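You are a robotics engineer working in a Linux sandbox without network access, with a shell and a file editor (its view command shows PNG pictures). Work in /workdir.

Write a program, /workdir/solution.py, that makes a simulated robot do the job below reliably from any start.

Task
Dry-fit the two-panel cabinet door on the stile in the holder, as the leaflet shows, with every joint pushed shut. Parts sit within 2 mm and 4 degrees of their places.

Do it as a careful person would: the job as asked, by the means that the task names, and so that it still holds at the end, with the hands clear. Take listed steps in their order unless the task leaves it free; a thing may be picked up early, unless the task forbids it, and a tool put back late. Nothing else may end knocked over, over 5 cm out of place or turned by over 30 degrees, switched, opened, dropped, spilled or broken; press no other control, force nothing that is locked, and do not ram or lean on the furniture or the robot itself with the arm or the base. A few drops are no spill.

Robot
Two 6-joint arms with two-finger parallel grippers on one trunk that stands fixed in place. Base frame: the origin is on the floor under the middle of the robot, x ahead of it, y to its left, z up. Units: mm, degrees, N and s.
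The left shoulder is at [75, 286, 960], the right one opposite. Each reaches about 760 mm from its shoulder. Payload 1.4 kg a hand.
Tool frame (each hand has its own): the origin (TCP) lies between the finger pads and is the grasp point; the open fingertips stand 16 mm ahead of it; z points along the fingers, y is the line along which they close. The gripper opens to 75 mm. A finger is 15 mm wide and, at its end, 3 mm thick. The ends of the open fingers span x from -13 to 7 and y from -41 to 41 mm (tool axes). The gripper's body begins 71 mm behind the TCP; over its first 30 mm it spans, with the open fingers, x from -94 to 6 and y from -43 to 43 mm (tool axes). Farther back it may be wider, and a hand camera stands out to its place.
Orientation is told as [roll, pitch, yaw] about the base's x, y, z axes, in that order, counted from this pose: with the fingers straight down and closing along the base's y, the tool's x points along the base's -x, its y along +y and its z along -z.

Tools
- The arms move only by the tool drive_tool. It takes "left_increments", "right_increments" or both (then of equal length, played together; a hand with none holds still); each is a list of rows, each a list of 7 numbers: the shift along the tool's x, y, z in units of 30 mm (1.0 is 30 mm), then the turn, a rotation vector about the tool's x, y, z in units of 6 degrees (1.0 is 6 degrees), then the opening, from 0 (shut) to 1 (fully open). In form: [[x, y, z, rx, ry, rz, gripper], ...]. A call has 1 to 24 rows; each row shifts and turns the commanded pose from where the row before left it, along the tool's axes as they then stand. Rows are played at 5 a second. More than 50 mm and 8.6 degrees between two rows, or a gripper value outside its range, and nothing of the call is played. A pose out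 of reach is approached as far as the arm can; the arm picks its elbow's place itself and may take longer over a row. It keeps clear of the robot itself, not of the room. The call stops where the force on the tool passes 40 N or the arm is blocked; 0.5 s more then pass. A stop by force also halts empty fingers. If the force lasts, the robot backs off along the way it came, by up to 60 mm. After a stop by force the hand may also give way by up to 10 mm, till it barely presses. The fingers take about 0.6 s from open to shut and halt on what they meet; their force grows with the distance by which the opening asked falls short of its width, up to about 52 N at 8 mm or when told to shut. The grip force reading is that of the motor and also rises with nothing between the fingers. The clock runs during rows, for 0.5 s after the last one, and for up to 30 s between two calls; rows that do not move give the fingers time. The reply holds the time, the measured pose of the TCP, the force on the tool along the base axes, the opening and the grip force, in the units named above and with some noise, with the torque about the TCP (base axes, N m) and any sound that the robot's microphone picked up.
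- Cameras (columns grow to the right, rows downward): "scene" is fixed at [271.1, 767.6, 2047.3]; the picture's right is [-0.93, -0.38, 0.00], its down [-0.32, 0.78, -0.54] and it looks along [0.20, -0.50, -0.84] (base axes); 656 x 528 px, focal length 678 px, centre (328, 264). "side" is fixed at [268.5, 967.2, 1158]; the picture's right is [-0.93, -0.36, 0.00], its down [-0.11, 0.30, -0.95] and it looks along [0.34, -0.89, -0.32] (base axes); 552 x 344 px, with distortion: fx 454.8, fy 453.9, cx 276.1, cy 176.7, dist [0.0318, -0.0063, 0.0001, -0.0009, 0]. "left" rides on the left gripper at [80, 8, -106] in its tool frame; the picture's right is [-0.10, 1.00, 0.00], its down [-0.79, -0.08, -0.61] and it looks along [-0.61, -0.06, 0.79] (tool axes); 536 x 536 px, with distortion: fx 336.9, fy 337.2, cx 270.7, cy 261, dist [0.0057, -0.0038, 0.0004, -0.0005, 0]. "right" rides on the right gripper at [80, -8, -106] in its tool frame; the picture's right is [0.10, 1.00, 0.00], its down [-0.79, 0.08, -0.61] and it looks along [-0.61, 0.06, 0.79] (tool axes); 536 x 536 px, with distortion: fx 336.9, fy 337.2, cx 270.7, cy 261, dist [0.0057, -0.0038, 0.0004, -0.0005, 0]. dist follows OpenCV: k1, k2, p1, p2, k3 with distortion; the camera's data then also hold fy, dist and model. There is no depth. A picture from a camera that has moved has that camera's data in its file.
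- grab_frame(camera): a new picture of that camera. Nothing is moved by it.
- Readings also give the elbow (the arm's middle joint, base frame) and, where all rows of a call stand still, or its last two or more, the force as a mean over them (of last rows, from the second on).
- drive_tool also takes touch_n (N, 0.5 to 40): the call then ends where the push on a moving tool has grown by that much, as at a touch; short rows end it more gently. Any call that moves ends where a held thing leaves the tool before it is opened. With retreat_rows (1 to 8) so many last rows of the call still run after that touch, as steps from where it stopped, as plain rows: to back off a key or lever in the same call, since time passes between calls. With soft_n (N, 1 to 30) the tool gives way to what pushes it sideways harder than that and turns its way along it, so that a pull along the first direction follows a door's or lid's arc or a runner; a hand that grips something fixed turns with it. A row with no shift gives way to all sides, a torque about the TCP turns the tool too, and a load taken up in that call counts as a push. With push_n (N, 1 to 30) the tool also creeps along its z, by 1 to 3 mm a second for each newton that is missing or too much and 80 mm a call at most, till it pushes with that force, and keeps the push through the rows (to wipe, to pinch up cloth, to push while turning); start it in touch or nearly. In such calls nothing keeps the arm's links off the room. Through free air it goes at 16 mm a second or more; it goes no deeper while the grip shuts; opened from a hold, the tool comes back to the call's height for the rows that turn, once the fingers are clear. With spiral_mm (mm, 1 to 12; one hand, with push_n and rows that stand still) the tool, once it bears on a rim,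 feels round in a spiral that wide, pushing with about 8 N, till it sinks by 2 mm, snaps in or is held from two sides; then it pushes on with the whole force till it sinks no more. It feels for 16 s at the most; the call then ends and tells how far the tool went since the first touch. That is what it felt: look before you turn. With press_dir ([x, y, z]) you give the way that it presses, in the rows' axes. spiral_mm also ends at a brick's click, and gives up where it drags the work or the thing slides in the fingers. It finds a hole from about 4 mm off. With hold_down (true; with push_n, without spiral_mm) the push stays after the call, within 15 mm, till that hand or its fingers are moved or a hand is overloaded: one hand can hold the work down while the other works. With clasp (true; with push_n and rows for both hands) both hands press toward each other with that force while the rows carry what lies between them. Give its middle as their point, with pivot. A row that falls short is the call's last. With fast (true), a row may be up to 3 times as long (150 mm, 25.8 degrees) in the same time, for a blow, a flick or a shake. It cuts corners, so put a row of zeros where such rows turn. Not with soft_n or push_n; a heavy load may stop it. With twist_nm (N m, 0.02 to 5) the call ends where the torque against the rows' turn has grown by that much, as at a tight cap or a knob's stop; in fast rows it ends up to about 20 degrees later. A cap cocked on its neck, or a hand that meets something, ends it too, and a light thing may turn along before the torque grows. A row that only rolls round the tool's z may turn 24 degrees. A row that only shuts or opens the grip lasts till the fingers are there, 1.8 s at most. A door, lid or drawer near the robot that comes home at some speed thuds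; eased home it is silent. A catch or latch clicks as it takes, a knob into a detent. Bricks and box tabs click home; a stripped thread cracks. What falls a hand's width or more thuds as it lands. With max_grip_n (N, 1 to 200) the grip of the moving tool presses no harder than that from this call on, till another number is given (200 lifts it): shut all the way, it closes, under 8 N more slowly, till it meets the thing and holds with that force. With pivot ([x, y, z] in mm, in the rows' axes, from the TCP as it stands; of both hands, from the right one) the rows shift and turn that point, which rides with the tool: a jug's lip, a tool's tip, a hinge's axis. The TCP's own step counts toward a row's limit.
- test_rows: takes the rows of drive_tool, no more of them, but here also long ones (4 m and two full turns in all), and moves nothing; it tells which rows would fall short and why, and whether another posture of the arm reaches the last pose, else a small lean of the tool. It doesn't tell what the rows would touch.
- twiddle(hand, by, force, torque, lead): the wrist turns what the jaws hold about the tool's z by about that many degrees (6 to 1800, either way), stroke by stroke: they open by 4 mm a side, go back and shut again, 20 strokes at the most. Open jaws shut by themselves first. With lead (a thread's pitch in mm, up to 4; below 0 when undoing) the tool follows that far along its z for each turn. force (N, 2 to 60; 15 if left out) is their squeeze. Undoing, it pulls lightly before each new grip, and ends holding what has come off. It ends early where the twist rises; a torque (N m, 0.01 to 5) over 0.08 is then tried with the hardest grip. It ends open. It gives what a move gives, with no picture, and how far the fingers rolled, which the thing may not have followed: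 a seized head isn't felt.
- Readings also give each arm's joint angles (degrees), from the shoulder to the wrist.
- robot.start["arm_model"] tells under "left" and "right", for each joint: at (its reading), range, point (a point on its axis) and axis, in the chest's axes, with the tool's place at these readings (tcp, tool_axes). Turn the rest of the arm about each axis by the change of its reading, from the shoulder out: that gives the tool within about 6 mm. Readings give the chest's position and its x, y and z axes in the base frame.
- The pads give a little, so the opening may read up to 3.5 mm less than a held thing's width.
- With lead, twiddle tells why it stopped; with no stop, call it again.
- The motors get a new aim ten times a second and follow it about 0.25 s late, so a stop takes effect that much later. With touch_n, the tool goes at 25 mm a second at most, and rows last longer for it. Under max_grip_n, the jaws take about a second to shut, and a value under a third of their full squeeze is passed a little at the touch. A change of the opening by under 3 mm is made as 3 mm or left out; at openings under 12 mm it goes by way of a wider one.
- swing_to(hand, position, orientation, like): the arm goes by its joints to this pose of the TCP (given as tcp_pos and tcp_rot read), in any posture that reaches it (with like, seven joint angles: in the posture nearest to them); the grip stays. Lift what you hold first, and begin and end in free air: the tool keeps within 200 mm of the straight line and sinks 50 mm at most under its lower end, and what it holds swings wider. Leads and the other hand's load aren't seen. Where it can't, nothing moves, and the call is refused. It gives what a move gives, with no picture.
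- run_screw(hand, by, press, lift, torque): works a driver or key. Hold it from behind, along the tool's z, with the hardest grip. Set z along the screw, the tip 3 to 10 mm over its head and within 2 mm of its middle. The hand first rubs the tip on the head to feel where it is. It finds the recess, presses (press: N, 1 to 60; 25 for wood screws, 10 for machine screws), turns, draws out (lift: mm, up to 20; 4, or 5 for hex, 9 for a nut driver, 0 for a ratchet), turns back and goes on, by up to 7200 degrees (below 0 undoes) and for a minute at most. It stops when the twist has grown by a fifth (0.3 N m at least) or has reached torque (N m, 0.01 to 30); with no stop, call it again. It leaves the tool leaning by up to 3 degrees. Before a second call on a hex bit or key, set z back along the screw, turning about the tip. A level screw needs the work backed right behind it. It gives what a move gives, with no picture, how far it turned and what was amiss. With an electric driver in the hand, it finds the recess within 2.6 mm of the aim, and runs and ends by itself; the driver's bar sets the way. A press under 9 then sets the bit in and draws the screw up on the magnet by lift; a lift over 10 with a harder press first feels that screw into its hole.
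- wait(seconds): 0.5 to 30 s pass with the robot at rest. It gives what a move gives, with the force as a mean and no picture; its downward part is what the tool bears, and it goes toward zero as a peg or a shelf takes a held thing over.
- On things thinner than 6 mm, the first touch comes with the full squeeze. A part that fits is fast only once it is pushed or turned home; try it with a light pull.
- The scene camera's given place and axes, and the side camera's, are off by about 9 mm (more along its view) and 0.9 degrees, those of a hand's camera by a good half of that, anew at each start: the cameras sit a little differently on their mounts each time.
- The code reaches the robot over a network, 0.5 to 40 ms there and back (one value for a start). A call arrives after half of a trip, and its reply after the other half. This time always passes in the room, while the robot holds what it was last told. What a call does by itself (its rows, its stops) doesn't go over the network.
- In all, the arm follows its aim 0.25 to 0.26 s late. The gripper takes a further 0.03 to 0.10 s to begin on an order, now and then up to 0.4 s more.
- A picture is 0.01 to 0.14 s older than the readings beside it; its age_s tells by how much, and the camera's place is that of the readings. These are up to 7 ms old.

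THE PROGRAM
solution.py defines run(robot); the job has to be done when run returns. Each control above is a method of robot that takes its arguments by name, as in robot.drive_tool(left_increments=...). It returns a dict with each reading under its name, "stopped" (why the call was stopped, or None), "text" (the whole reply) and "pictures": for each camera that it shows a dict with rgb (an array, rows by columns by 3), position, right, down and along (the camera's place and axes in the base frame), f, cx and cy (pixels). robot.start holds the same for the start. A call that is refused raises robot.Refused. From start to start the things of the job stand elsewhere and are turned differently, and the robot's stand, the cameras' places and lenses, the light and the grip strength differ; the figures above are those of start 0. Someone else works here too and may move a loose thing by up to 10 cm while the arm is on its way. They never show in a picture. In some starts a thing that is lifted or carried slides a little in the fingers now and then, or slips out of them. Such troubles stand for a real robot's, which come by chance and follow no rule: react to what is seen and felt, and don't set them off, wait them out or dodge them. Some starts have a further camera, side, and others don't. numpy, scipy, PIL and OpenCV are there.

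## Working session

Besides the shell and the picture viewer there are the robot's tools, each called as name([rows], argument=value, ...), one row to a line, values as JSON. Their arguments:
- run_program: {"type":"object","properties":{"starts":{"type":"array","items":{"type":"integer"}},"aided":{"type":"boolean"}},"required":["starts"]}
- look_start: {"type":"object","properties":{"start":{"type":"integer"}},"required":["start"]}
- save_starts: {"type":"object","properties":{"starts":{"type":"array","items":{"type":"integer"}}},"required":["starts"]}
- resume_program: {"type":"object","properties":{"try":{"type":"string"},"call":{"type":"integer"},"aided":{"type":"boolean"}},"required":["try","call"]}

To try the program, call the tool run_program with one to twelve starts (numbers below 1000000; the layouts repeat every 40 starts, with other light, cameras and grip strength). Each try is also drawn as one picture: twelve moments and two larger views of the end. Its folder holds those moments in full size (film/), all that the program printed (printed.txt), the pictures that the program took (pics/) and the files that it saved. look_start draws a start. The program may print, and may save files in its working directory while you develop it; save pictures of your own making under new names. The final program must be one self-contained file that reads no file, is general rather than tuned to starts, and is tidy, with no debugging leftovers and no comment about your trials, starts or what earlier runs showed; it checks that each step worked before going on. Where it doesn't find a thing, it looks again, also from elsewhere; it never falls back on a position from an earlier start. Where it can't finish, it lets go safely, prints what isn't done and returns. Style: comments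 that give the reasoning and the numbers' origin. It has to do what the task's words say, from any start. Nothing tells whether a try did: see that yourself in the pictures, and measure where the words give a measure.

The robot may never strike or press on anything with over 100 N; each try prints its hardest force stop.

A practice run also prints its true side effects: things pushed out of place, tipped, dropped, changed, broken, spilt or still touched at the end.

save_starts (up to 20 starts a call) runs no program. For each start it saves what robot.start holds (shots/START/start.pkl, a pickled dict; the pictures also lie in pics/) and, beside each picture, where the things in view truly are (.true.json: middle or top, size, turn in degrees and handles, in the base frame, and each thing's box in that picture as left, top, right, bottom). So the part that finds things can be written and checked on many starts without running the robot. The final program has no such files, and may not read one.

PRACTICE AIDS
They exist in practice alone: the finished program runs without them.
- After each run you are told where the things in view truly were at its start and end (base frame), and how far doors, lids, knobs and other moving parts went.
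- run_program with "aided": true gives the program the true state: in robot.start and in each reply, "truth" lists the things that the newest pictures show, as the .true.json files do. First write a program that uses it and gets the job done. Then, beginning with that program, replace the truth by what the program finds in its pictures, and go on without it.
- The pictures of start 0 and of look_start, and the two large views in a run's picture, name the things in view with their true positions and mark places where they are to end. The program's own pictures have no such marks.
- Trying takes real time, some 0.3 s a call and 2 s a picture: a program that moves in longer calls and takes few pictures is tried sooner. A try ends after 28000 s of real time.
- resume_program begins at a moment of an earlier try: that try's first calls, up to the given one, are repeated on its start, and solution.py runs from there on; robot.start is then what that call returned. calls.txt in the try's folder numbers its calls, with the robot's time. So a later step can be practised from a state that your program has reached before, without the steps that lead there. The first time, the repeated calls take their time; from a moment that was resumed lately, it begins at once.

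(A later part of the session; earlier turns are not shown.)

```bash
cd /workdir && cat src/h_plan.py src/i_skills.py
```

```text
# ---------------------------------------------------------------------------
# Planning: which hand grips a part how, and whether it has to change hands on its way
# ---------------------------------------------------------------------------

HANDOVER = 1.0                          # costs are counted in hand-overs


def cramp(gap, leeway, fine=False):
    """What it costs to work close to things, or close to the arm's limits."""
    return np.where((gap > 0.5) & (leeway > 1), 0.7 * np.clip(1 - gap / 8, 0, 1)
                    + (1.8 if fine else 0.6) * np.clip(1 - leeway / 35, 0, 1) ** 2, np.inf)


def strain(arm, poses, opening, things):
    """What it costs the arm to take up each of a few poses in turn, for a stack of such choices."""
    q, leeway = arm.solve(poses)
    leeway, gap = leeway.min(0), np.zeros(leeway.shape[1:])
    gap[leeway > 1] = body_gap(arm.balls(q[:, leeway > 1], opening), ARM_RADII, things).min(0)
    return cramp(gap, leeway)


def pick_pose(arm, part, grasp, lean):
    """Where the jaws shut. A leaning hand tips the part into line as it grips and lifts."""
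    T = part.T @ grasp
    across = unit(T[..., :3, 1] * (1, 1, 0))
    outward = np.sign((across * (T[..., :3, 3] - (60, 300 * arm.side, 0))).sum(-1, keepdims=True))
    return tipped(T, np.cross(across * outward, Z), lean)


def pick_opening(width, lean):
    return np.minimum(width + 20 + lean / 2, OPEN)


def pick_options(cell, arm, part):
    """The cost of each grasp for taking the part from where it rests, and the lean it needs."""
    grasps = part.kind.grasps
    best, leans = np.full(len(grasps.T), np.inf), np.zeros(len(grasps.T))
    for lean in part.kind.leans:
        T = pick_pose(arm, part, grasps.T, lean)
        q, leeway = arm.solve(np.array([T, T @ shift(z=-grasps.approach / 2),
                                        T @ shift(z=-grasps.approach), shift(z=part.kind.lift) @ T]))
        leeway, cost = leeway.min(0), grasps.cost + (lean / 25) ** 2
        i = np.flatnonzero((leeway > 1) & (cost < best))
        balls = arm.balls(q[:3, i], pick_opening(grasps.width[i], lean))
        cost = cost[i] + cramp(body_gap(balls, ARM_RADII, cell.obstacles()).min(0), leeway[i])
        leans[i[cost < best[i]]] = lean
        best[i] = np.minimum(best[i], cost)
    return best, leans


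def pick_cost(cell, part):
    return min(pick_options(cell, arm, part)[0].min() for arm in cell.arms)


class Fitting:
    """One way to put a part into its seat: turned by a flip, and leaning toward the robot."""

    def __init__(self, seat, flip, lean, hold):
        self.seat, self.flip, self.lean, self.hold = seat, flip, lean, hold
        self.tilt = max(lean, seat.wedge)       # as it arrives

    def tool(self, grasp, height, tilt, beyond=0.0):
        """The tool's pose with the part above its seat, tilted toward the robot about its foot.

        The foot is the near lower edge, `beyond` mm farther from the robot than in the seat.
        """
        seat, half = self.seat, self.seat.kind.shape.half
        # Deep in its seat, the part takes the rails along.
        T = seat.upright if seat.rails and height < seat.entry - 8 else seat.T
        axis, up = T[:3, 0] * -np.sign(T[1, 0]), upward(T)[:3, 2]
        away = np.cross(up, axis)
        T = pose(EYE, up * height + away * beyond) @ T
        return tipped(T @ self.flip @ grasp, axis, tilt, T[:3, 3] - up * half[2] - away * half[1])


def seat_options(cell, arm, part, seat, grasps):
    """The cost of each grasp for fitting the part, and the way that it would be fitted."""
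    best, ways = np.full(len(grasps.T), np.inf), np.full(len(grasps.T), None)
    things = cell.obstacles(part)
    for (lean, hold, extra), flip in itertools.product(seat.ways, part.kind.flips):
        way = Fitting(seat, flip, lean, hold)
        cost = grasps.cost + extra
        i = np.flatnonzero(cost < best)
        G = grasps.T[i]
        last = way.tool(G, hold, lean)
        back = grasps.back[i] * (part.shape is not PANEL)       # a panel drops out of the way
        q, leeway = arm.solve(np.array([last, last @ shift(z=-back), way.tool(G, seat.entry - 2, lean),
                                        way.tool(G, seat.entry + 10, way.tilt)]))
        leeway = leeway.min(0) - 3
        i, q, leeway = i[leeway > 1], q[:, leeway > 1], leeway[leeway > 1]
        gap = body_gap(arm.balls(q, grasps.width[i] + 6), ARM_RADII, things).min(0)
        cost = cost[i] + cramp(gap, leeway, True) + bool(seat.joints) * arm.give(q[0]) / 25
        ways[i[cost < best[i]]] = way
        best[i] = np.minimum(best[i], cost)
    return best, ways


class Meetings:
    """Random poses of a part in the air over the bench, where both hands may reach it."""

    def __init__(self, cell, part):
        self.cell, self.part, count = cell, part, 700
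        x = max(cell.holder.T[0, 3] - 150, 390)
        self.T = pose(Rotation.random(count, random_state=cell.rng).as_matrix(),
                      cell.rng.uniform((x - 30, -70, 860), (x + 40, 70, 1080), (count, 3)))

    def reached(self, arm, grasps):
        return arm.solve(self.T @ grasps.T[:, None])[1] > 20

    def costs(self, giver, given, taken):
        """For every pair of a grasp of the giver and one of the other hand."""
        chances = self.reached(giver, given) @ self.reached(giver.other, taken).T.astype(float)
        cost = np.full(chances.shape, np.inf)
        holding = hand_centres(given.T, given.width + 6)
        taking = hand_centres(taken.T, pick_opening(taken.width, 0) - 6)
        for i, row in enumerate(chances):
            j = np.flatnonzero(row > 1)
            gap = ball_gap(holding[i], HAND_BALLS[:, 3], taking[j], HAND_BALLS[:, 3])
            cost[i, j] = np.where(gap > 4, HANDOVER + 1 / row[j] + np.clip(1 - gap / 16, 0, 1),
                                  np.inf)
        return cost

    def best(self, giver, given, taken):
        """The part's pose at which one pair of grasps has the most room, or None."""
        taker, kind, things = giver.other, self.part.kind, self.cell.obstacles(self.part)
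        (a, a_leeway), (b, b_leeway) = (
            arm.solve(self.T @ G.T @ shift(z=np.linspace(0, -G.approach, 3))[:, None])
            for arm, G in ((giver, given), (taker, taken)))
        leeway = np.minimum(a_leeway, b_leeway).min(0)
        i = np.flatnonzero(leeway > 8)
        a, b = giver.balls(a[:, i], given.width + 8), taker.balls(b[:, i], taken.width + 14)
        part, arms = apply(self.T[i], kind.balls), slice(len(HAND_BALLS), None)
        room = np.minimum.reduce([
            body_gap(a, ARM_RADII, things).min(0), body_gap(b, ARM_RADII, things).min(0),
            body_gap(part, kind.radii, things),
            *(ball_gap(p[0][:, arms], ARM_RADII[arms], q[0], ARM_RADII) for p, q in ((a, b), (b, a))),
            *(ball_gap(p[0][:, arms], ARM_RADII[arms], part, kind.radii) for p in (a, b))])
        hands = np.minimum(ball_gap(a[0], ARM_RADII, b, ARM_RADII),
                           ball_gap(a, ARM_RADII, b[0], ARM_RADII)).min(0)
        cost = self.T[i, 2, 3] / 200 - np.minimum(room, 45) / 30 - np.minimum(leeway[i], 50) / 50
        cost[(room < 18) | (hands < 2)] = np.inf
        return self.T[i[cost.argmin()]] if np.isfinite(cost).any() else None


def cheapest(cost, count):
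    index = np.argsort(cost)[:count]
    return index[np.isfinite(cost[index])]


class Plan:
    """The cheapest chain of grasps from where a part is into its seat; only its start is kept.

    `arm` has or takes the part by `grasp` (leaning by `lean`). It then fits it in the `way`
    given, or else passes it on at the pose `meeting` to the other hand's grasp `taken`.
    """

    def __init__(self, cell, part, seat):
        self.part, grasps, self.cost = part, part.kind.grasps[:], np.inf
        # What has failed is not just repeated: each setback makes the choice more random.
        grasps.cost = grasps.cost + cell.rng.uniform(0, 0.2 * min(cell.setbacks, 6), len(grasps.cost))
        self.way = self.meeting = None
        ends = {arm: seat_options(cell, arm, part, seat, grasps) for arm in cell.arms}
        holder = cell.hand_with(part)
        if holder:
            held = Grasps(holder.grasp[None], np.array([holder.width]),
                          np.array([0.5 * max(holder.failures - 1, 0)]), part.kind.way_out(holder.grasp[None]))
            starts = {holder: (held, np.zeros(1), np.zeros(1))}
        else:
            starts = {arm: (grasps, *pick_options(cell, arm, part)) for arm in cell.arms}
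        for arm, (first, cost, leans) in starts.items():
            end, ways = seat_options(cell, arm, part, seat, first) if holder else ends[arm]
            i = np.argmin(cost + end)
            if cost[i] + end[i] < self.cost:
                self.cost, self.way = cost[i] + end[i], ways[i]
                self.arm, self.grasp, self.lean = arm, first[i], leans[i]
        meetings = Meetings(cell, part)
        for twice, (arm, (first, cost, leans)) in itertools.product((0, 1), starts.items()):
            end = ends[arm if twice else arm.other][0]
            if cost.min() + end.min() + (1 + twice) * HANDOVER >= self.cost:
                continue
            i, k = cheapest(cost, 12 if twice else 36), cheapest(end, 16 if twice else 48)
            if twice:
                j = np.arange(len(grasps.T))
                back = meetings.costs(arm, grasps[k], grasps).T + end[k]
            else:
                j, back = k, end[k, None]
            there = cost[i, None] + meetings.costs(arm, first[i], grasps[j]) + grasps.cost[j]
            for _ in range(25):
                total = there + back.min(1)
                a, b = np.unravel_index(total.argmin(), total.shape)
                c = back[b].argmin()
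                if total[a, b] >= self.cost:
                    break
                if twice and meetings.best(arm.other, grasps[j[b]], grasps[k[c]]) is None:
                    back[b, c] = np.inf
                elif (meeting := meetings.best(arm, first[i[a]], grasps[j[b]])) is None:
                    there[a, b] = np.inf
                else:
                    self.cost, self.way, self.meeting = total[a, b], None, meeting
                    self.arm, self.grasp, self.lean = arm, first[i[a]], leans[i[a]]
                    self.taken = grasps[j[b]]


# ---------------------------------------------------------------------------
# Taking a part, and passing it from hand to hand
# ---------------------------------------------------------------------------

def clamp(arm, part, width):
    """Shuts the jaws and, if they close on the part, notes how it must now lie between them."""
    before = part.T
    arm.jaws(0)
    if not -4.5 < arm.width - width < 2.5:
        raise Setback(f"the jaws did not close on the {part.name}")
    arm.other.held, part.carrier, part.examined, part.jammed = None, None, False, False
    arm.held, arm.grasp, arm.gripped, arm.failures = part, squared(inv(before) @ arm.tool()), width, 0


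def glance(cell, arm):
    """The hand's own camera mostly tells well enough how a part lies in its jaws."""
    fit = cell.look([arm], [cell.in_jaws(arm)], 20)
    arm.held.examined = fit.support([arm.held])[0] > GOOD


def check_grip(cell, arm):
    """The other hand looks at a held part from the side, as it may have slid far in the jaws."""
    part, results = arm.held, []
    with contextlib.suppress(NoWay):
        arm.move(shift(z=40 * (cell.gaps(arm, arm.q) < 40)) @ arm.tool())
    with contextlib.suppress(NoWay):
        cell.watch(arm.other, apply(part.T, part.shape.vertices), across=arm.tool()[:3, ::2].T,
                   ranges=(260, 340, 420))
    views, grasp = [cell.view(hand) for hand in cell.arms], arm.grasp
    for x, z, angle in zip(*grid(*[(0, -30, 30)] * 3)):
        arm.grasp = tipped(grasp, grasp[:3, 1], angle) @ shift(x, 0, z)
        if (np.abs(apply(arm.grasp, PINCH)) < part.shape.half + 10).all():
            fit = Fit(views, [part], cell.bodies, [cell.in_jaws(arm, 12, 12)]
                      + [in_space(view, 1.5, 0.4) for view in views], 45)
            results.append((fit.evidence([part]), inv(part.T) @ arm.tool()))
            good = fit.support()[0] > GOOD + 0.1
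            fit.place(0 * fit.x)
            if good:
                break
    arm.grasp = max(results, key=lambda result: result[0], default=(0, grasp))[1]
    say('check grip', np.array([e for e, _ in results]), log6(inv(grasp) @ arm.grasp))
    part.examined = cell.look(cell.arms, [cell.in_jaws(arm)], 12, views).found
    if not part.examined:
        arm.grasp = grasp
        arm.carry()


def close_in(cell, arm, goal, approach, freedoms, least=0.38):
    """Brings the fingers to a goal in two stages, each after a look; trays show only faintly."""
    for stop, mm, reach in ((approach - 21, 8, 30), (0, 2, 10)):
        cell.locate([arm], freedoms(mm), reach, least)
        off = log6(inv(goal()) @ arm.tool())[:3]
        if norm(off[:2]) > 3:
            arm.move(goal() @ shift(z=off[2]))
        arm.settle(goal() @ shift(z=-stop))


def take(cell, plan, part):
    arm, grasp = plan.arm, plan.grasp

    def goal():
        return pick_pose(arm, part, grasp.T, plan.lean)

    cell.park(arm.other)
    arm.jaws(pick_opening(grasp.width, plan.lean))
    cell.travel(arm, goal() @ shift(z=-grasp.approach))
    cell.group(part)[0].examined = False        # until the close look has borne it out
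    close_in(cell, arm, goal, grasp.approach, lambda mm: cell.loose(part, mm))
    cell.group(part)[0].examined = True
    lifted = shift(z=part.kind.lift) @ goal()
    clamp(arm, part, grasp.width)
    say('clamped', arm.width, log6(inv(grasp.T) @ arm.grasp))
    arm.move(lifted)
    glance(cell, arm)


def hand_over(cell, plan, part):
    giver, taker, taken = plan.arm, plan.arm.other, plan.taken
    if ball_gap(giver.balls(giver.solve(plan.meeting @ giver.grasp)[0]), ARM_RADII,
                taker.balls(), ARM_RADII) < 60:
        cell.park(taker)
    cell.travel(giver, plan.meeting @ giver.grasp)
    taker.jaws(pick_opening(taken.width, 0) - 4)
    cell.travel(taker, part.T @ taken.T @ shift(z=-taken.approach))
    close_in(cell, taker, lambda: part.T @ taken.T, taken.approach,
             lambda mm: [in_space(part, mm, mm / 2)], 0.56)
    clamp(taker, part, taken.width)
    draw_back(giver, part)
    glance(cell, taker)


def put_down(cell, arm):
    """Lays the held part on a free spot of the bench, as flat as the grasp allows."""
    part, count = arm.held, 3000
    R = (rz(cell.rng.uniform(0, 360, count)) @ rx(15 * cell.rng.integers(24, size=count))
         @ ry(90 * cell.rng.integers(4, size=count)))
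    places = cell.holder.T[:3, 3] + cell.rng.uniform((-190, -500, 0), (100, 500, 0), (count, 3))
    places[:, 2] = TABLE + np.abs(R[:, 2]) @ part.shape.half
    T = pose(R, places)
    q, leeway = arm.solve(np.array([T, shift(z=30) @ T]) @ arm.grasp)
    i = np.flatnonzero(leeway.min(0) > 5)
    room = body_gap(apply(T[i], part.kind.balls), part.kind.radii, cell.obstacles(part), bench=False)
    gap = body_gap(arm.balls(q[0, i], arm.width + 14), ARM_RADII, cell.obstacles(part))
    cost = places[i, 2] / 5 - room / 20 + cramp(np.minimum(gap, room - 8), leeway.min(0)[i])
    if not np.isfinite(cost).any():
        raise Setback(f"there is no room to put the {part.name} down")
    goal = T[i[cost.argmin()]] @ arm.grasp
    cell.park(arm.other)
    cell.travel(arm, shift(z=30) @ goal)
    arm.move(shift(z=-2) @ goal, speed=4)
    let_go(arm)


def draw_back(arm, part):
    arm.jaws(arm.width + 15)
    arm.move(arm.tool() @ shift(z=-part.kind.way_out(arm.grasp) - 3))


def let_go(arm):
    part, arm.held = arm.held, None
    part.examined = False
    arm.relax()
    draw_back(arm, part)


# ---------------------------------------------------------------------------
# Sliding the stand round where no hand gets in line with its panels, and back again
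# ---------------------------------------------------------------------------

GRIP_RADIUS = 75.0      # of the stand's friction on the bench: 50 if spread evenly, 90 at the corners
IN_PLACE = 0.85         # of the 50 mm and 30 degrees that the stand may end out of place
# Grips on a panel's upright edges, deep enough to hold when they come at a slant.
HANDLES = np.array([flip @ T for flip in HALF_TURNS[:2] for T, _, _ in
                    grips(1, [(42, 0, z) for z in (0, 30, 58)], fan(-X, 1, (-6, -20, -35)), 3)])


class Stroke:
    """A push with the shut fingertips along `way` at a spot on the stand's side, in the stand's frame.

    The stand turns about a fixed pivot through the poses `path`, and the hand turns with it.
    """

    TIPS = np.array([0, 0, 14.0])

    def __init__(self, spot, way, length):
        self.spot, self.way, self.length, lever = spot, way, length, np.cross(spot, way)[2]
        pivot, angle = np.cross(Z, way) * GRIP_RADIUS ** 2 / lever, length * lever / (GRIP_RADIUS ** 2 + lever ** 2)
        self.path = about(pivot, rz(np.linspace(0, angle / DEG, 5)))

    def short_of(self, hand):
        return shift(*-22 * self.way) @ hand

    def choose_hand(self, cell, stand):
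        """The cost of this push, with the arm and the hand's pose that are best for it."""
        group = cell.group(stand)
        others, places = cell.obstacles(*group), stand.T @ self.path
        heading, dip, roll = grid(np.arctan2(self.way[1], self.way[0]) / DEG + np.arange(-45, 46, 15),
                                  (25, 35, 45, 60, 75), range(-90, 91, 45))
        R = rz(heading) @ ry(dip - 90) @ DOWN @ rz(roll)
        hands = pose(R, self.spot - R @ self.TIPS)
        start = stand.T @ self.short_of(hands)
        pushing = np.array([*(places[::2, None] @ hands), places[-1] @ hands @ shift(z=-40)])
        costs = [strain(arm, np.array([start @ shift(z=-40), start]), 0, others + group)
                 + strain(arm, pushing, 0, others) for arm in cell.arms]
        arm, hand = np.unravel_index(np.argmin(costs), np.shape(costs))
        return np.min(costs) if slides_freely(places, others) else np.inf, cell.arms[arm], hands[hand]

    def play(self, cell, stand, arm, hand):
        cell.park(arm.other)
        cell.shut(arm)
        cell.travel(arm, stand.T @ self.short_of(hand) @ shift(z=-40))
        stand.examined = False
        close_in(cell, arm, lambda: stand.T @ self.short_of(hand), 40, lambda mm: cell.loose(stand, mm))
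        places = stand.T @ self.path
        # It takes about 1 N to slide the empty stand.
        arm.through(list(arm.solve(places @ hand)[0]), 6, point=self.TIPS, force=places[2, :3, :3] @ self.way)
        slide_to(cell, stand, places[-1])
        say('stroke', self.length, log6(stand.T), log6(inv(stand.T @ hand) @ arm.tool()))
        arm.move(shift(*-8 * stand.T[:3, :3] @ self.way) @ arm.tool() @ shift(z=-35))


STROKES = [Stroke(STAND.half * (side * EYE[axis] + end * EYE[1 - axis]) + 4 * Z, rz(slant) @ EYE[axis] * -side,
                  length) for axis, side, end, slant, length in itertools.product(
                      (0, 1), (-1, 1), (-0.8, -0.5, -0.2, 0.2, 0.5, 0.8), (-15, 0, 15), (15, 25, 38, 52, 70))]


def displacement(home, T):
    way = log6(inv(home) @ T)
    return np.maximum(norm(way[..., :2]) / 50, np.abs((way[..., 5] + 90) % 180 - 90) / 30)


def stand_room(places, others):
    rim = np.column_stack(grid(np.linspace(-65, 65, 6), np.linspace(-40, 40, 4), [0]))
    return body_gap(apply(places, rim), np.full(len(rim), 12), others, bench=False)


def slides_freely(places, others):
    room = stand_room(places, others)
    return room.min() >= min(room[0], 6)


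def slide_to(cell, stand, T):
    """Notes that the stand has slid to about T; it has to be looked at again."""
    level = pose(rz(np.arctan2(T[1, 0], T[0, 0]) / DEG), (*T[:2, 3], stand.T[2, 3]))
    motion, stand.examined = level @ inv(stand.T), False
    for body in cell.group(stand):
        body.T = motion @ body.T


def plan_drag(cell, stand, home):
    """An arm, a panel and a handle on it, the slant at which that is reached, and the stand's new place."""
    group = cell.group(stand)
    others, slants = cell.obstacles(*group), np.arange(-60, 61, 7.5)
    x, y, angle = cell.rng.normal((-18, 0, 0), (26, 20, 30), (1500, 3)).T
    places = shift(x, y) @ home @ pose(rz(angle))
    places = places[stand_room(places, others) > 8]
    handles = np.array([inv(stand.T) @ upward(panel.T) @ HANDLES for panel in group[1:]])
    held = {arm: strain(arm, places[None, :, None, None] @ handles, 26, others) for arm in cell.arms}
    # A place is good if all panels are easy to take there, and it is near the old one, or else one
    # push away from the robot brings the stand back.
    pushed = displacement(home, places[:, None] @ np.array([stroke.path[-1] for stroke in STROKES]))
    pushed[places[:, 0, :3] @ np.array([stroke.way for stroke in STROKES]).T < 0.6] = np.inf
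    out = displacement(home, places)
    worth = np.minimum(*held.values()).min(2).sum(1) + np.where(
        out < IN_PLACE - 0.05, 0.2 * out, 0.3 + 0.1 * out + np.maximum(pushed.min(1) - 0.5, 0))
    options = []
    for arm in cell.arms:
        first = tipped(stand.T @ handles, Z, slants[:, None, None, None])
        costs = (strain(arm, np.array([first, first @ shift(z=-42)]), 48, cell.obstacles())
                 + (slants[:, None, None] / 90) ** 2 + HANDLES[:, 2, 3] / 600)      # high up, it tips
        for s, p, h in np.argwhere(np.isfinite(costs)):
            way = log6(inv(first[s, p, h]) @ places @ handles[p, h])
            total = costs[s, p, h] + worth + held[arm][:, p, h] / 2 + norm(way * (1, 1, 1, 2, 2, 2)) / 800
            options += [(total[n], arm, p, h, slants[s], first[s, p, h], way[n]) for n in cheapest(total, 6)]
    for cost, arm, p, h, slant, first, way in sorted(options, key=lambda option: option[0])[:300]:
        path = first @ exp6(np.linspace(0, way, 5))
        swept = np.vstack([tipped(stand.T @ handles[p, h], Z, np.linspace(0, slant, 4)[:, None]), path])
        if slides_freely(swept @ inv(handles[p, h]), others) and np.isfinite(strain(arm, path[:, None], 6, others)):
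            say('drag %.2f' % cost, arm.name, p, log6(HANDLES[h]), slant, log6(inv(home) @ path[-1] @ inv(handles[p, h])))
            return arm, group[1 + p], HANDLES[h], slant, path[-1] @ inv(handles[p, h])
    raise NoWay("the stand cannot be slid round")


def bring_round(cell, stand):
    """Pinches a panel's edge at a slant, which turns the stand into line, and drags it by that."""
    arm, panel, handle, slant, place = plan_drag(cell, stand, cell.displaced.setdefault(stand, stand.T))

    def goal():
        return tipped(upward(panel.T) @ handle, Z, slant)

    cell.park(arm.other)
    arm.jaws(48)
    cell.travel(arm, goal() @ shift(z=-42))
    stand.examined = False
    close_in(cell, arm, goal, 42, lambda mm: cell.loose(panel, mm))
    grip = inv(stand.T) @ upward(panel.T) @ handle
    for opening in (30, 22, 14, 0):
        arm.jaws(opening)
        say('pinch', arm.width, arm.force)
    if abs(arm.width - 5) > 3:
        raise Setback("the jaws did not close on the panel")
    try:
        way = (place @ grip - arm.tool())[:3, 3] * (1, 1, 0)
        arm.move(place @ grip, speed=6, force=way / max(norm(way), 15) * 2)     # 2 N slide it
        arm.relax()
    finally:
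        slide_to(cell, stand, arm.tool() @ inv(grip))
    say('dragged', log6(inv(place) @ stand.T), arm.force)
    arm.jaws(26)
    arm.move(arm.tool() @ shift(z=-42))


def push_toward(cell, stand, home):
    """Plays the stroke that leaves the stand nearest to its place."""
    best, choice = np.inf, None
    for stroke in STROKES:
        left = displacement(home, stand.T @ stroke.path[-1]) + stroke.length / 300
        if left < min(best, displacement(home, stand.T)):
            cost, arm, hand = stroke.choose_hand(cell, stand)
            if left + cost / 2 < best:
                best, choice = left + cost / 2, (stroke, arm, hand)
    if not choice:
        raise NoWay("no hand reaches where the stand has to be pushed")
    stroke, arm, hand = choice
    say('poke', '%.2f' % best, arm.name, stroke.length, stroke.way, stroke.spot, log6(hand))
    stroke.play(cell, stand, arm, hand)


def put_back(cell):
    for stand, home in cell.displaced.items():
        for _ in range(5):
            survey(cell)
            if stand not in cell.bodies:
                raise Setback("the stand is not found")
            say('put back', '%.2f' % displacement(home, stand.T), log6(inv(home) @ stand.T))
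            if displacement(home, stand.T) < IN_PLACE:
                break
            push_toward(cell, stand, home)
        else:
            raise Setback("the stand does not go back to its place")
```

```bash
cd /workdir && cat src/j_fitting.py src/l_job.py
```

```text
# ---------------------------------------------------------------------------
# Putting a part into its seat, and pushing it home
# ---------------------------------------------------------------------------

SHUT = 0.9                              # a joint with a smaller gap (mm) is taken as shut
NEARLY = 1.4                            # the last pushes on the upper stile shut such a gap below
FORCES = (18, 27, 35, 41)               # push fits take up to about 25 N; the robot stops at 40
FLANK = np.array([5.4, 0, 2])           # on the straight side of the shut fingers
# What the pictures cannot resolve is searched for, a little way along and across the door.
SEARCH = ((0, 0), (0, 0), (0, 1.5), (0, -1.5), (1.5, 0), (-1.5, 0))


def look_at_joint(cell, freedom):
    """Both hand cameras look, so that neither has to judge a distance along its line of sight."""
    standing = cell.door and cell.door[0] not in freedom.members
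    return cell.locate(cell.arms, [freedom] + (cell.rocking() if standing else []), 16, 0.42)


def lower_edge(arm, way):
    """The two ends of the held part's lower edge, in the tool's frame."""
    half, up = way.seat.kind.shape.half, np.sign(way.seat.T[2, 2])
    return apply(inv(way.flip @ arm.grasp), [(s * half[0], 0, -half[2] * up) for s in (-1, 1)])


def line_up(cell, arm, way, offset):
    """Brings the part's lower edge to just above where it goes in."""
    seat = way.seat
    beyond = seat.kind.shape.half[1] * 0.65 if seat.wedge else 0
    for height in (7, 4, 4, 4, 4):
        views = look_at_joint(cell, cell.in_jaws(arm))
        if height == 7 and seat.kind.lopsided and groove_contrast(cell, views, arm.held) < -0.06:
            arm.grasp = TWIST @ arm.grasp
            arm.carry()
            raise Setback(f"the {arm.held.name} has its groove on the other side")
        goal = shift(*offset) @ way.tool(arm.grasp, seat.entry + height, way.tilt, beyond)
        ends = lower_edge(arm, way)
        off = apply(arm.tool(), ends) - apply(goal, ends)
        say('line', height, off.ravel())
        if height == 4 and norm(off[:, :2]).max() < 1.0 and np.abs(off[:, 2]).max() < 3:
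            return
        arm.settle(goal, 0.8, points=ends)


def entered(cell, arm, seat, depth, within=8):
    """Looks whether the held part is so deep in its seat at both ends; beside it, it is 13 mm off."""
    look_at_joint(cell, cell.in_jaws(arm))
    misses = seat.misses(arm.held.T)
    say('entered', misses.ravel(), arm.force, np.array([cell.lean(r) for r in seat.rails]))
    return misses[:, 2].max() < seat.entry - depth and np.abs(misses[:, :2]).max() < within


def plug_in(cell, arm, way, offset):
    """Lowers a part onto its tapered tenons; tells whether it went past their tips."""
    seat, part = way.seat, arm.held
    arm.move(shift(*offset) @ way.tool(arm.grasp, seat.entry - 3, 0), speed=3)
    say('down', seat.misses(part.T).ravel(), arm.force)
    if seat.misses(part.T)[:, 2].max() > seat.entry - 3.5:
        arm.shove(4, 6, sway=sway(seat))
    return entered(cell, arm, seat, 2)


def slide_in(cell, arm, way, offset):
    """Lowers a panel past its bevel into both grooves, and then on as far as the hand can go."""
    seat = way.seat
    arm.move(shift(*offset) @ way.tool(arm.grasp, seat.entry - 7.5, way.lean), speed=3)
    if seat.misses(arm.held.T)[:, 2].max() > seat.entry - 5:
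        arm.shove(3, 1.5, lower_edge(arm, way).mean(0), sway=sway(seat))
    if not entered(cell, arm, seat, 4 - way.lean / 15, 5):
        return False
    stages = np.split(np.linspace(seat.entry - 14, way.hold, 10), [2, 4])
    for heights in stages if way.hold < seat.entry - 14 else ():
        arm.through([arm.solve(way.tool(arm.grasp, height, 0))[0] for height in heights], 8)
        say('slid', seat.misses(arm.held.T).ravel(), arm.force)
        height = seat.misses(arm.held.T)[:, 2].max()
        if height > heights[-1] + 8:    # the hand cants it; let go, it goes on by itself
            way.hold = min(height, seat.entry - 7.5)
            arm.move(way.tool(arm.grasp, way.hold, 0), speed=3)
            return entered(cell, arm, seat, 4, 5)
    return True


def release_panel(cell, arm, way):
    """Lets a panel slide home. One that leans in the mouth of its grooves is first stood up.

    For that the jaws open to a loose fork: it need not be in line with the panel, so it gets farther.
    """
    part, upright = arm.held, way.tool(arm.grasp, way.hold, -1)
    angles, tip = np.arange(0, 41, 5), apply(upright, 16 * Z)
    forks = 11 + (part.kind.way_out(arm.grasp) - 10) * np.tan(angles * DEG)
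    goals = shift(forks / 2 - 3) @ tipped(upright, unit(np.cross(upright[:3, 2], X)), angles[:, None], tip)
    best = np.argmax(np.minimum(arm.solve(goals)[1], 10))
    arm.relax()
    arm.held = None
    if way.hold > way.seat.entry - 20:
        arm.jaws(forks[best])
        part.T = way.seat.T @ shift(z=way.hold) @ way.flip
        arm.move(goals[best], speed=3)
        say('stood up', angles[best], forks[best], log6(inv(goals[best]) @ arm.tool()))
    arm.jaws(50)


def wedge_in(cell, arm, way, offset):
    """Sets the tilted stile's foot into the holder, draws it against the near blocks and rights it.

    The arm is too soft to press by overshooting, so it is told the forces: down, and toward itself.
    """
    seat, foot = way.seat, lower_edge(arm, way).mean(0)

    def go(stages, down, back):
        path, _ = arm.solve(np.array([shift(*offset) @ way.tool(arm.grasp, seat.entry - depth, tilt, beyond)
                                      for depth, tilt, beyond in stages]))
        arm.through(list(path), 8, force=-down * Z - back * X, point=foot)
        say('wedge', np.array(stages[-1]), seat.misses(arm.held.T).ravel(), arm.force, arm.width)

    go([(2, way.tilt, 0.65 * seat.kind.shape.half[1])], 1, 0)
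    go([(3, way.tilt, 0)], 2, 3)
    if way.tilt > way.lean:
        go([(4, tilt, 0) for tilt in np.linspace(way.tilt, way.lean, 4)], 1, 1.5)
    if way.lean:                        # let go at the mouth, it rights itself by its weight
        return entered(cell, arm, seat, 0.5, 4)
    go([(7, 0, 0), (10, 0, 0)], 0, 0)
    if not entered(cell, arm, seat, 3, 5):
        return False
    offset = 0 * offset
    go([(depth, 0, 0) for depth in np.linspace(10, seat.entry, 4)], 0, 0)
    return True


def sway(seat):
    """How much a push may swing across the door: a fraction of a newton tips the rails."""
    return 0.25 if seat.rails else 1.0


def coaxing(seat, part):
    """The sideways force that frees a loose fit: toward its lower end, and against its tilt."""
    ends, up = seat.misses(part.T)[:, 2], part.T[:3, 2] * np.sign(part.T[2, 2])
    force = seat.T[:3, 0] * np.clip((ends[0] - ends[1]) / 2, -4, 4) - X * np.clip(40 * up[0], -3, 3)
    return 0 * Z if seat.joints or seat.rails else force


def push_home(cell, arm, way):
    """Pushes a gripped part down to where it is to be let go, unless it slides in the jaws."""
    seat, part, grasp = way.seat, arm.held, arm.grasp
    for count, force in enumerate(seat.pushes):
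        gap = seat.misses(part.T)[:, 2].max() - way.hold
        if gap < SHUT + count / 2 or norm(log6(inv(grasp) @ arm.grasp)[:3]) > 3.5:
            break
        arm.shove(min(gap, 14), force, aside=coaxing(seat, part), sway=sway(seat))
        say('push', force, seat.misses(part.T).ravel(), arm.force, 'give %.1f' % arm.give(arm.q))
        look_at_joint(cell, cell.in_jaws(arm, 3))
        say('   seen', seat.misses(part.T).ravel(), log6(inv(grasp) @ arm.grasp), np.array([cell.lean(r) for r in seat.rails]))
    # A rail can swivel on its tenon; it is left square, for the panels' sake. Others are left upright.
    if seat.rails and abs(cell.lean(seat.rails[0])) > 1.5:
        arm.move(seat.upright @ inv(seat.T) @ arm.tool(), speed=3)
    askew = log6(inv(seat.T @ way.flip) @ part.T)[5] * part.T[2, 2]
    if abs(askew) > 1.2 and part.name == "rail":
        arm.move(about(part.T[:3, 3], rz(-askew)) @ arm.tool(), speed=3)
        say('square', askew, log6(inv(seat.T @ way.flip) @ part.T))


def in_seat(seat, part, mm):
    """A part in its seat can slide up and down, rock a little, and has some play."""
    half = seat.kind.shape.half
    foot = part.T @ shift(z=(10 - half[2]) * np.sign(part.T[2, 2]))
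    rock = min(1.5, mm / half[0] / DEG)
    return Freedom([part], foot, [0.5, 0.3, mm, 1.0, rock, min(1.0, 0.3 / half[0] / DEG)])


def follow_down(cell, way, part):
    """Finds a loose-fitting part that was let go: it may have slid home, part way, or not at all."""
    seat, perched = way.seat, part.T
    views = [cell.view(arm) for arm in cell.arms]
    cell.bodies.remove(part)
    cell.look(cell.arms, cell.rocking() if cell.door else (), 24, views)
    cell.bodies.append(part)
    results = []
    for height in (None, *np.arange(0, seat.misses(perched)[:, 2].max() + 4, 8)):
        part.T = perched if height is None else seat.T @ shift(z=height) @ way.flip
        fit = Fit(views, [part], cell.bodies, [in_space(part, 3, 4) if height is None
                                               else in_seat(seat, part, 3)], 12)
        results.append((fit.evidence([part]) * (0.9 if height is None else 1), part.T))
    evidence, part.T = max(results, key=lambda result: result[0])
    say('followed', np.array([e for e, _ in results]), seat.misses(part.T).ravel())
    if evidence < 0:
        cell.lose(part)
        raise Setback(f"the {part.name} is gone from its seat")


def fit_part(cell, plan, part):
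    arm, way, seat = plan.arm, plan.way, plan.way.seat
    half = seat.kind.shape.half
    mouth = seat.T[:3, 3] + Z * (seat.entry - half[2])
    cell.attend(arm, [way.tool(arm.grasp, seat.entry + 16, way.tilt), way.tool(arm.grasp, way.hold, way.lean)],
                mouth + corners((-half[0], 0, 3), (half[0], 0, 25)) @ cell.holder.T[:3, :3].T)
    insert = plug_in if seat.joints else wedge_in if seat.wedge else slide_in
    for along, across in SEARCH:
        offset = cell.holder.T[:3, :3] @ (along, across, 0)
        line_up(cell, arm, way, offset)
        above = arm.tool()
        if insert(cell, arm, way, offset):
            break
        arm.move(shift(z=above[2, 3] - arm.tool()[2, 3] + 3) @ arm.tool())
    else:
        raise Setback(f"the {part.name} does not go in")
    if not way.lean:
        with contextlib.suppress(Setback):
            push_home(cell, arm, way)
    if part.shape is PANEL:
        release_panel(cell, arm, way)
    else:
        let_go(arm)
    part.examined = True
    if not seat.joints:
        follow_down(cell, way, part)
        if seat.flip(part) is None:
            raise Setback(f"the {part.name} has not gone into its seat")
    cell.seat(seat, part, way.flip)


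def press_pose(cell, arm, seat, point, force):
    """The cheapest way to set the shut fingers on a point, and the tool's point that bears."""
    part = seat.part
    heading, pitch, roll = grid(range(-90, 91, 15), [*range(0, 76, 6), 90], range(-90, 91, 30))
    level = pitch == 90
    R = rz(heading) @ ry(-pitch) @ DOWN @ rz((roll - heading) * ~level)
    # The tips' lowest edge bears; it is set a little short, as the tips' end holds better on a
    # narrow top than their flank.
    tip = corners((-4.5, -2.5, 16), (3.5, 2.5, 16))
    low = np.exp(-(R @ tip.T)[:, 2] / 0.5)
    bearing = np.where(level[:, None], FLANK, (low / low.sum(1, keepdims=True)) @ tip)
    T = pose(R, point - (R @ bearing[..., None])[..., 0])
    q, leeway = arm.solve(np.array([shift(z=14) @ T, shift(z=-8) @ T]))
    # Closing across the door, the tips would be narrow enough to sink into a mortise.
    i = np.flatnonzero((leeway.min(0) > 8) & (np.abs(R[:, 0, 1]) < 0.75))
    gap = body_gap(arm.balls(q[1, i], 0), ARM_RADII, cell.obstacles(*cell.door))
    door = body_gap(arm.balls(q[0, i], 0), ARM_RADII, cell.door) - 10
    give = arm.give(q[1, i])
    # On a swaying, narrow edge only the level flank stays put, but it makes the arm very soft.
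    skids = bool(seat.rails) * (part.shape.half[1] < 6 or force < 5) * 3 * np.abs(R[i, 0, 2])
    cost = np.full(len(T), np.inf)
    cost[i] = (np.where(level[i], 1.2, pitch[i] / 40 + skids) + np.abs(roll[i]) / 300 + give / 10
               + np.maximum(force - LONGEST_LEAD / give, 0) / 8
               + cramp(np.minimum(gap, 2 * door), leeway.min(0)[i]))
    best = cost.argmin()
    return cost[best], T[best], bearing[best]


def lowered(seat, part, x, by):
    """Where the part is if it has gone down at x; a long one then turns about its other end."""
    if len(seat.joints) < 2 or not x:
        return shift(z=-by) @ part.T
    return part.T @ about(-x * X, ry(by / (2 * x) / DEG * np.sign(part.T[2, 2])))


def press(cell, seat, x, forces):
    """Presses on a part's top at x along it, harder and harder, until that joint has gone down.

    A door that leans is first drawn upright, by the friction of a light touch.
    """
    part = seat.part

    def spot(T=None):
        return apply(upward(part.T if T is None else T), (x, 0, part.shape.half[2]))

    def gap():
        return np.interp(x, part.shape.half[0] * np.array([-1, 1]), seat.misses(part.T)[:, 2])

    def look(mm):
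        look_at_joint(cell, in_seat(seat, part, mm))
        part.T = seat.snap(part.T)

    def right_door():
        astray = (spot() - spot(seat.upright))[0]
        if seat.rails and abs(astray) > (4 if max(forces) > 1 else 1.5):
            arm.move(shift(-astray) @ arm.tool(), speed=3, force=-2 * Z, point=bearing)
            say('righted', astray)

    options = [(*press_pose(cell, arm, seat, spot(), np.median(forces)), arm) for arm in cell.arms]
    cost, T, bearing, arm = min(options, key=lambda option: option[0])
    if np.isinf(cost):
        raise NoWay("no hand reaches where the part has to be pressed")
    start, stroke = gap(), 7 if seat.joints else 30
    cell.shut(arm)
    cell.attend(arm, [shift(z=14) @ T, T], spot() + corners((0, -25, 2), (0, 25, 20)))
    for height in (6, 3):
        look(1.5)
        T[:3, 3] = spot() - T[:3, :3] @ bearing
        arm.settle(shift(z=height) @ T, points=[bearing])
    arm.move(shift(z=-2) @ T, speed=3)
    for force in forces:
        right_door()
        before = apply(arm.tool(), bearing)[2]
        arm.shove(np.clip(gap(), 0, stroke), force, bearing, coaxing(seat, part), sway(seat))
        sunk = max(before - apply(arm.tool(), bearing)[2], 0)
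        part.T = lowered(seat, part, x, np.clip(gap(), 0, sunk))
        look(1.5 + sunk / 2)
        astray = apply(arm.tool(), bearing) - spot()
        say('press', arm.name, x, force, 'give %.1f pitch %.0f sunk %.1f' % (arm.give(arm.q), angle_between(T[:3, 2], -Z), sunk), seat.misses(part.T).ravel(), astray, np.array([cell.lean(r) for r in seat.rails]))
        if gap() < max(SHUT, start - 7 if len(seat.joints) > 1 else 0) or norm(astray[:2]) > 7:
            break
    right_door()
    arm.move(shift(z=20) @ arm.tool())


def rub_loose(cell, seat):
    """Frees a panel that hangs askew, with a corner on the ledge at the end of the stile's groove.

    Pressing would only wedge it. The fingertips bear on its face, low down, and draw it sideways.
    """
    ends = seat.misses(seat.part.T)[:, 2]
    along, across = seat.T[:3, 0] * np.sign(ends[0] - ends[1]), seat.T[:3, 1] * np.sign(seat.T[0, 1])
    spot = seat.T[:3, 3] - 36 * Z - 3 * across
    heading, dip, roll = grid(range(-30, 31, 10), (5, 15, 25, 35), range(-90, 91, 45))
    R = rz(heading) @ ry(dip - 90) @ DOWN @ rz(roll)
    hands = pose(R, spot - 16 * R[..., 2])
    costs = [strain(arm, np.array([hands @ shift(z=-45), shift(*8 * (along - across)) @ hands]), 0,
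                    cell.obstacles()) + angle_between(R[..., 2], across) / 90 for arm in cell.arms]
    if np.isinf(np.min(costs)):
        raise NoWay("no hand reaches the panel's face")
    arm, hand = np.unravel_index(np.argmin(costs), np.shape(costs))
    arm, hand = cell.arms[arm], hands[hand]
    cell.shut(arm)
    cell.attend(arm, [hand @ shift(z=-45), hand], spot + corners((-20, -50, 0), (-5, 50, 90)))
    look_at_joint(cell, in_seat(seat, seat.part, 2.5))
    arm.settle(hand @ shift(z=-6))
    for way, force in ((0, 3 * across), (10, 4 * across + 3 * along), (10, 0 * across)):
        arm.move(shift(*way * along) @ hand, speed=2, force=force, point=16 * Z)
        say('rub', arm.name, log6(inv(hand) @ arm.tool()), arm.force, true(cell, 'door panel'))
    arm.move(arm.tool() @ shift(z=-45))


def inspect(cell, seat):
    """Measures how far a part stands proud of its seat, looking from elsewhere if need be."""
    part = seat.part
    for arm in (None, *cell.arms):
        with contextlib.suppress(Setback):
            if arm:
                cell.watch(arm, apply(part.T, part.shape.vertices) + 3 * Z, fresh=[arm.q])
            look_at_joint(cell, in_seat(seat, part, 2.5))
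            say('seated', seat.name, seat.misses(part.T).ravel(), np.array([cell.lean(r) for r in seat.rails]))
            if seat.flip(part) is not None:
                gaps, part.T = seat.gaps(part.T), seat.snap(part.T)
                return gaps
    cell.lose(part)
    raise Setback(f"the {part.name} is not in its seat")


def drive_home(cell, seat):
    """Presses on a part until all its joints are shut, and leaves the door upright.

    Tells the widest gap that is left. A panel has 3 mm of room under the upper stile. That stile
    stands 150 mm above where the door leans from, so it may lean by about a degree only.
    """
    last = seat is cell.seats[-1]
    allowed = 2.5 if seat.kind is PANEL_KIND else SHUT if last else NEARLY
    for count in range(1 + 3 * max(len(seat.joints), 1)):
        gaps = inspect(cell, seat)
        if seat.kind is PANEL_KIND and np.ptp(seat.misses(seat.part.T)[:, 2]) > 4:
            rub_loose(cell, seat)
        elif gaps.max() > allowed:
            # Pressed at an end, a stile may just see-saw about a tight joint in its middle.
            joint = 1 if last and count % 2 == 0 and gaps[1] > 2 else gaps.argmax()
            press(cell, seat, (seat.joints or [0])[joint], FORCES if seat.joints else (3, 5, 8))
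        elif seat.rails and abs(np.mean([*map(cell.lean, seat.rails)])) > (1.0 if last else ASKEW):
            press(cell, seat, 0, [1])
        else:
            return gaps.max()
    return inspect(cell, seat).max()


# ---------------------------------------------------------------------------
# The job
# ---------------------------------------------------------------------------

ATTEMPTS = 10                           # at one seat


def take_stock(cell):
    """What was taken for the holder counts as that only once a hand's camera has seen it."""
    if not (cell.left.sightings or cell.right.sightings):
        cell.missing = kit()
        find_holder(cell)
    survey(cell)


def choose(cell, seat):
    """The loose part that is to go into the seat."""
    parts = [body for body in cell.bodies if body.shape is seat.kind.shape and body not in cell.door]
    if not parts:
        raise Setback(f"there is nothing to make the {seat.name} of")
    if seat.kind is STILE_KIND:
        # A stile on or behind the holder must go first: later it could not be got at.
        return max(parts, key=lambda part: apply(part.T, STILE.vertices)[:, 0].max()
                   - 3 * body_gap(apply(part.T, STILE_KIND.balls), STILE_KIND.radii, [cell.holder],
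                                  bench=False))
    # The hand's camera trails below it, so the parts nearest to the robot are in its way.
    started = [part for part in parts if seat.flip(part) is not None]
    return min(started or parts, key=lambda part: min(pick_cost(cell, part), 9) + part.T[0, 3] / 200)


def fill(cell, seat):
    """Goes on from whatever state the work is in, until the seat holds its part."""
    for count in range(8):
        part = cell.left.held or cell.right.held
        if not part:
            survey(cell)
            part = choose(cell, seat)
            if (flip := seat.flip(part)) is not None:
                return cell.seat(seat, part, flip)
        elif not part.examined:
            check_grip(cell, cell.hand_with(part))
        if part.shape is PANEL and part.carrier and pick_cost(cell, part) > 0.3 + 0.2 * count:
            with contextlib.suppress(NoWay):
                bring_round(cell, part.carrier)
                continue
        plan = Plan(cell, part, seat)
        if np.isinf(plan.cost):
            if cell.hand_with(part):
                put_down(cell, cell.hand_with(part))
            raise Setback(f"no grasp gets the {part.name} into its seat")
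        say('plan %.1f' % plan.cost, plan.arm.name, log6(plan.grasp.T), plan.lean, plan.way and (plan.way.lean, plan.way.hold))
        if not cell.hand_with(part):
            take(cell, plan, part)
        elif plan.way:
            return fit_part(cell, plan, part)
        else:
            hand_over(cell, plan, part)
    raise Setback(f"the {part.name} keeps changing hands")


def regain(cell):
    """After a setback: notes what has slipped out, and gets the hands clear of what they are at."""
    for arm in cell.arms:
        arm.failures += 1
        if arm.slipped():
            cell.lose(arm.held)
            arm.held = None
        elif arm.held:
            arm.held.examined = False
    for arm in sorted(cell.arms, key=lambda arm: bool(arm.held)):
        with contextlib.suppress(Setback):
            arm.relax()
            if cell.gaps(arm, arm.q) < 8 and (arm.held or arm.width > 2):
                arm.jaws(0 if arm.held else max(arm.opening, arm.width + 12))
            for _ in range(4):
                if cell.gaps(arm, arm.q) < 8:
                    arm.move(shift(z=25) @ arm.tool() if arm.held else arm.tool() @ shift(z=-25))
    for arm in cell.arms:
        with contextlib.suppress(Setback):
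            if not arm.held:
                cell.park(arm)


def persist(cell, step, attempts=ATTEMPTS):
    for cell.setbacks in range(attempts):
        try:
            return step()
        except Setback as setback:
            print(f"setback: {setback}")
            say('SETBACK', setback)
            regain(cell)
            if cell.setbacks == attempts - 1:
                raise


def complete(cell, seat):
    say('=====', seat.name)
    if seat in cell.open_seats():
        fill(cell, seat)
    # What stays just a little proud is pushed home by the parts above.
    if drive_home(cell, seat) > 4 and not seat.joints:
        cell.door.remove(seat.part)
        seat.part.jammed = True
        raise Setback(f"the {seat.name} is jammed")


def finish(cell):
    """If the upper stile is at its height over the lower one, all joints between them are shut."""
    top = cell.seats[-1]
    complete(cell, top)
    if inspect(cell, top).max() > 1.5 * SHUT:
        raise Setback("the joints do not shut")


def run(robot):
    cell = Cell(robot)
    try:
        for arm in cell.arms:
            arm.anchor()
        persist(cell, functools.partial(take_stock, cell), 4)
        for seat in cell.seats:
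            persist(cell, functools.partial(complete, cell, seat))
        persist(cell, functools.partial(finish, cell))
        print("The door is together.")
    except Setback:
        print("not done:", ", ".join(seat.name for seat in cell.open_seats()) or "the last joints")
    for arm in cell.arms:
        with contextlib.suppress(Setback):
            if arm.held:
                persist(cell, functools.partial(put_down, cell, arm), 3)
    try:
        persist(cell, functools.partial(put_back, cell), 4)
    except Setback:
        print("not done: the panels' stand is not back in its place")
    for arm in cell.arms:
        with contextlib.suppress(Setback):
            cell.park(arm)
```

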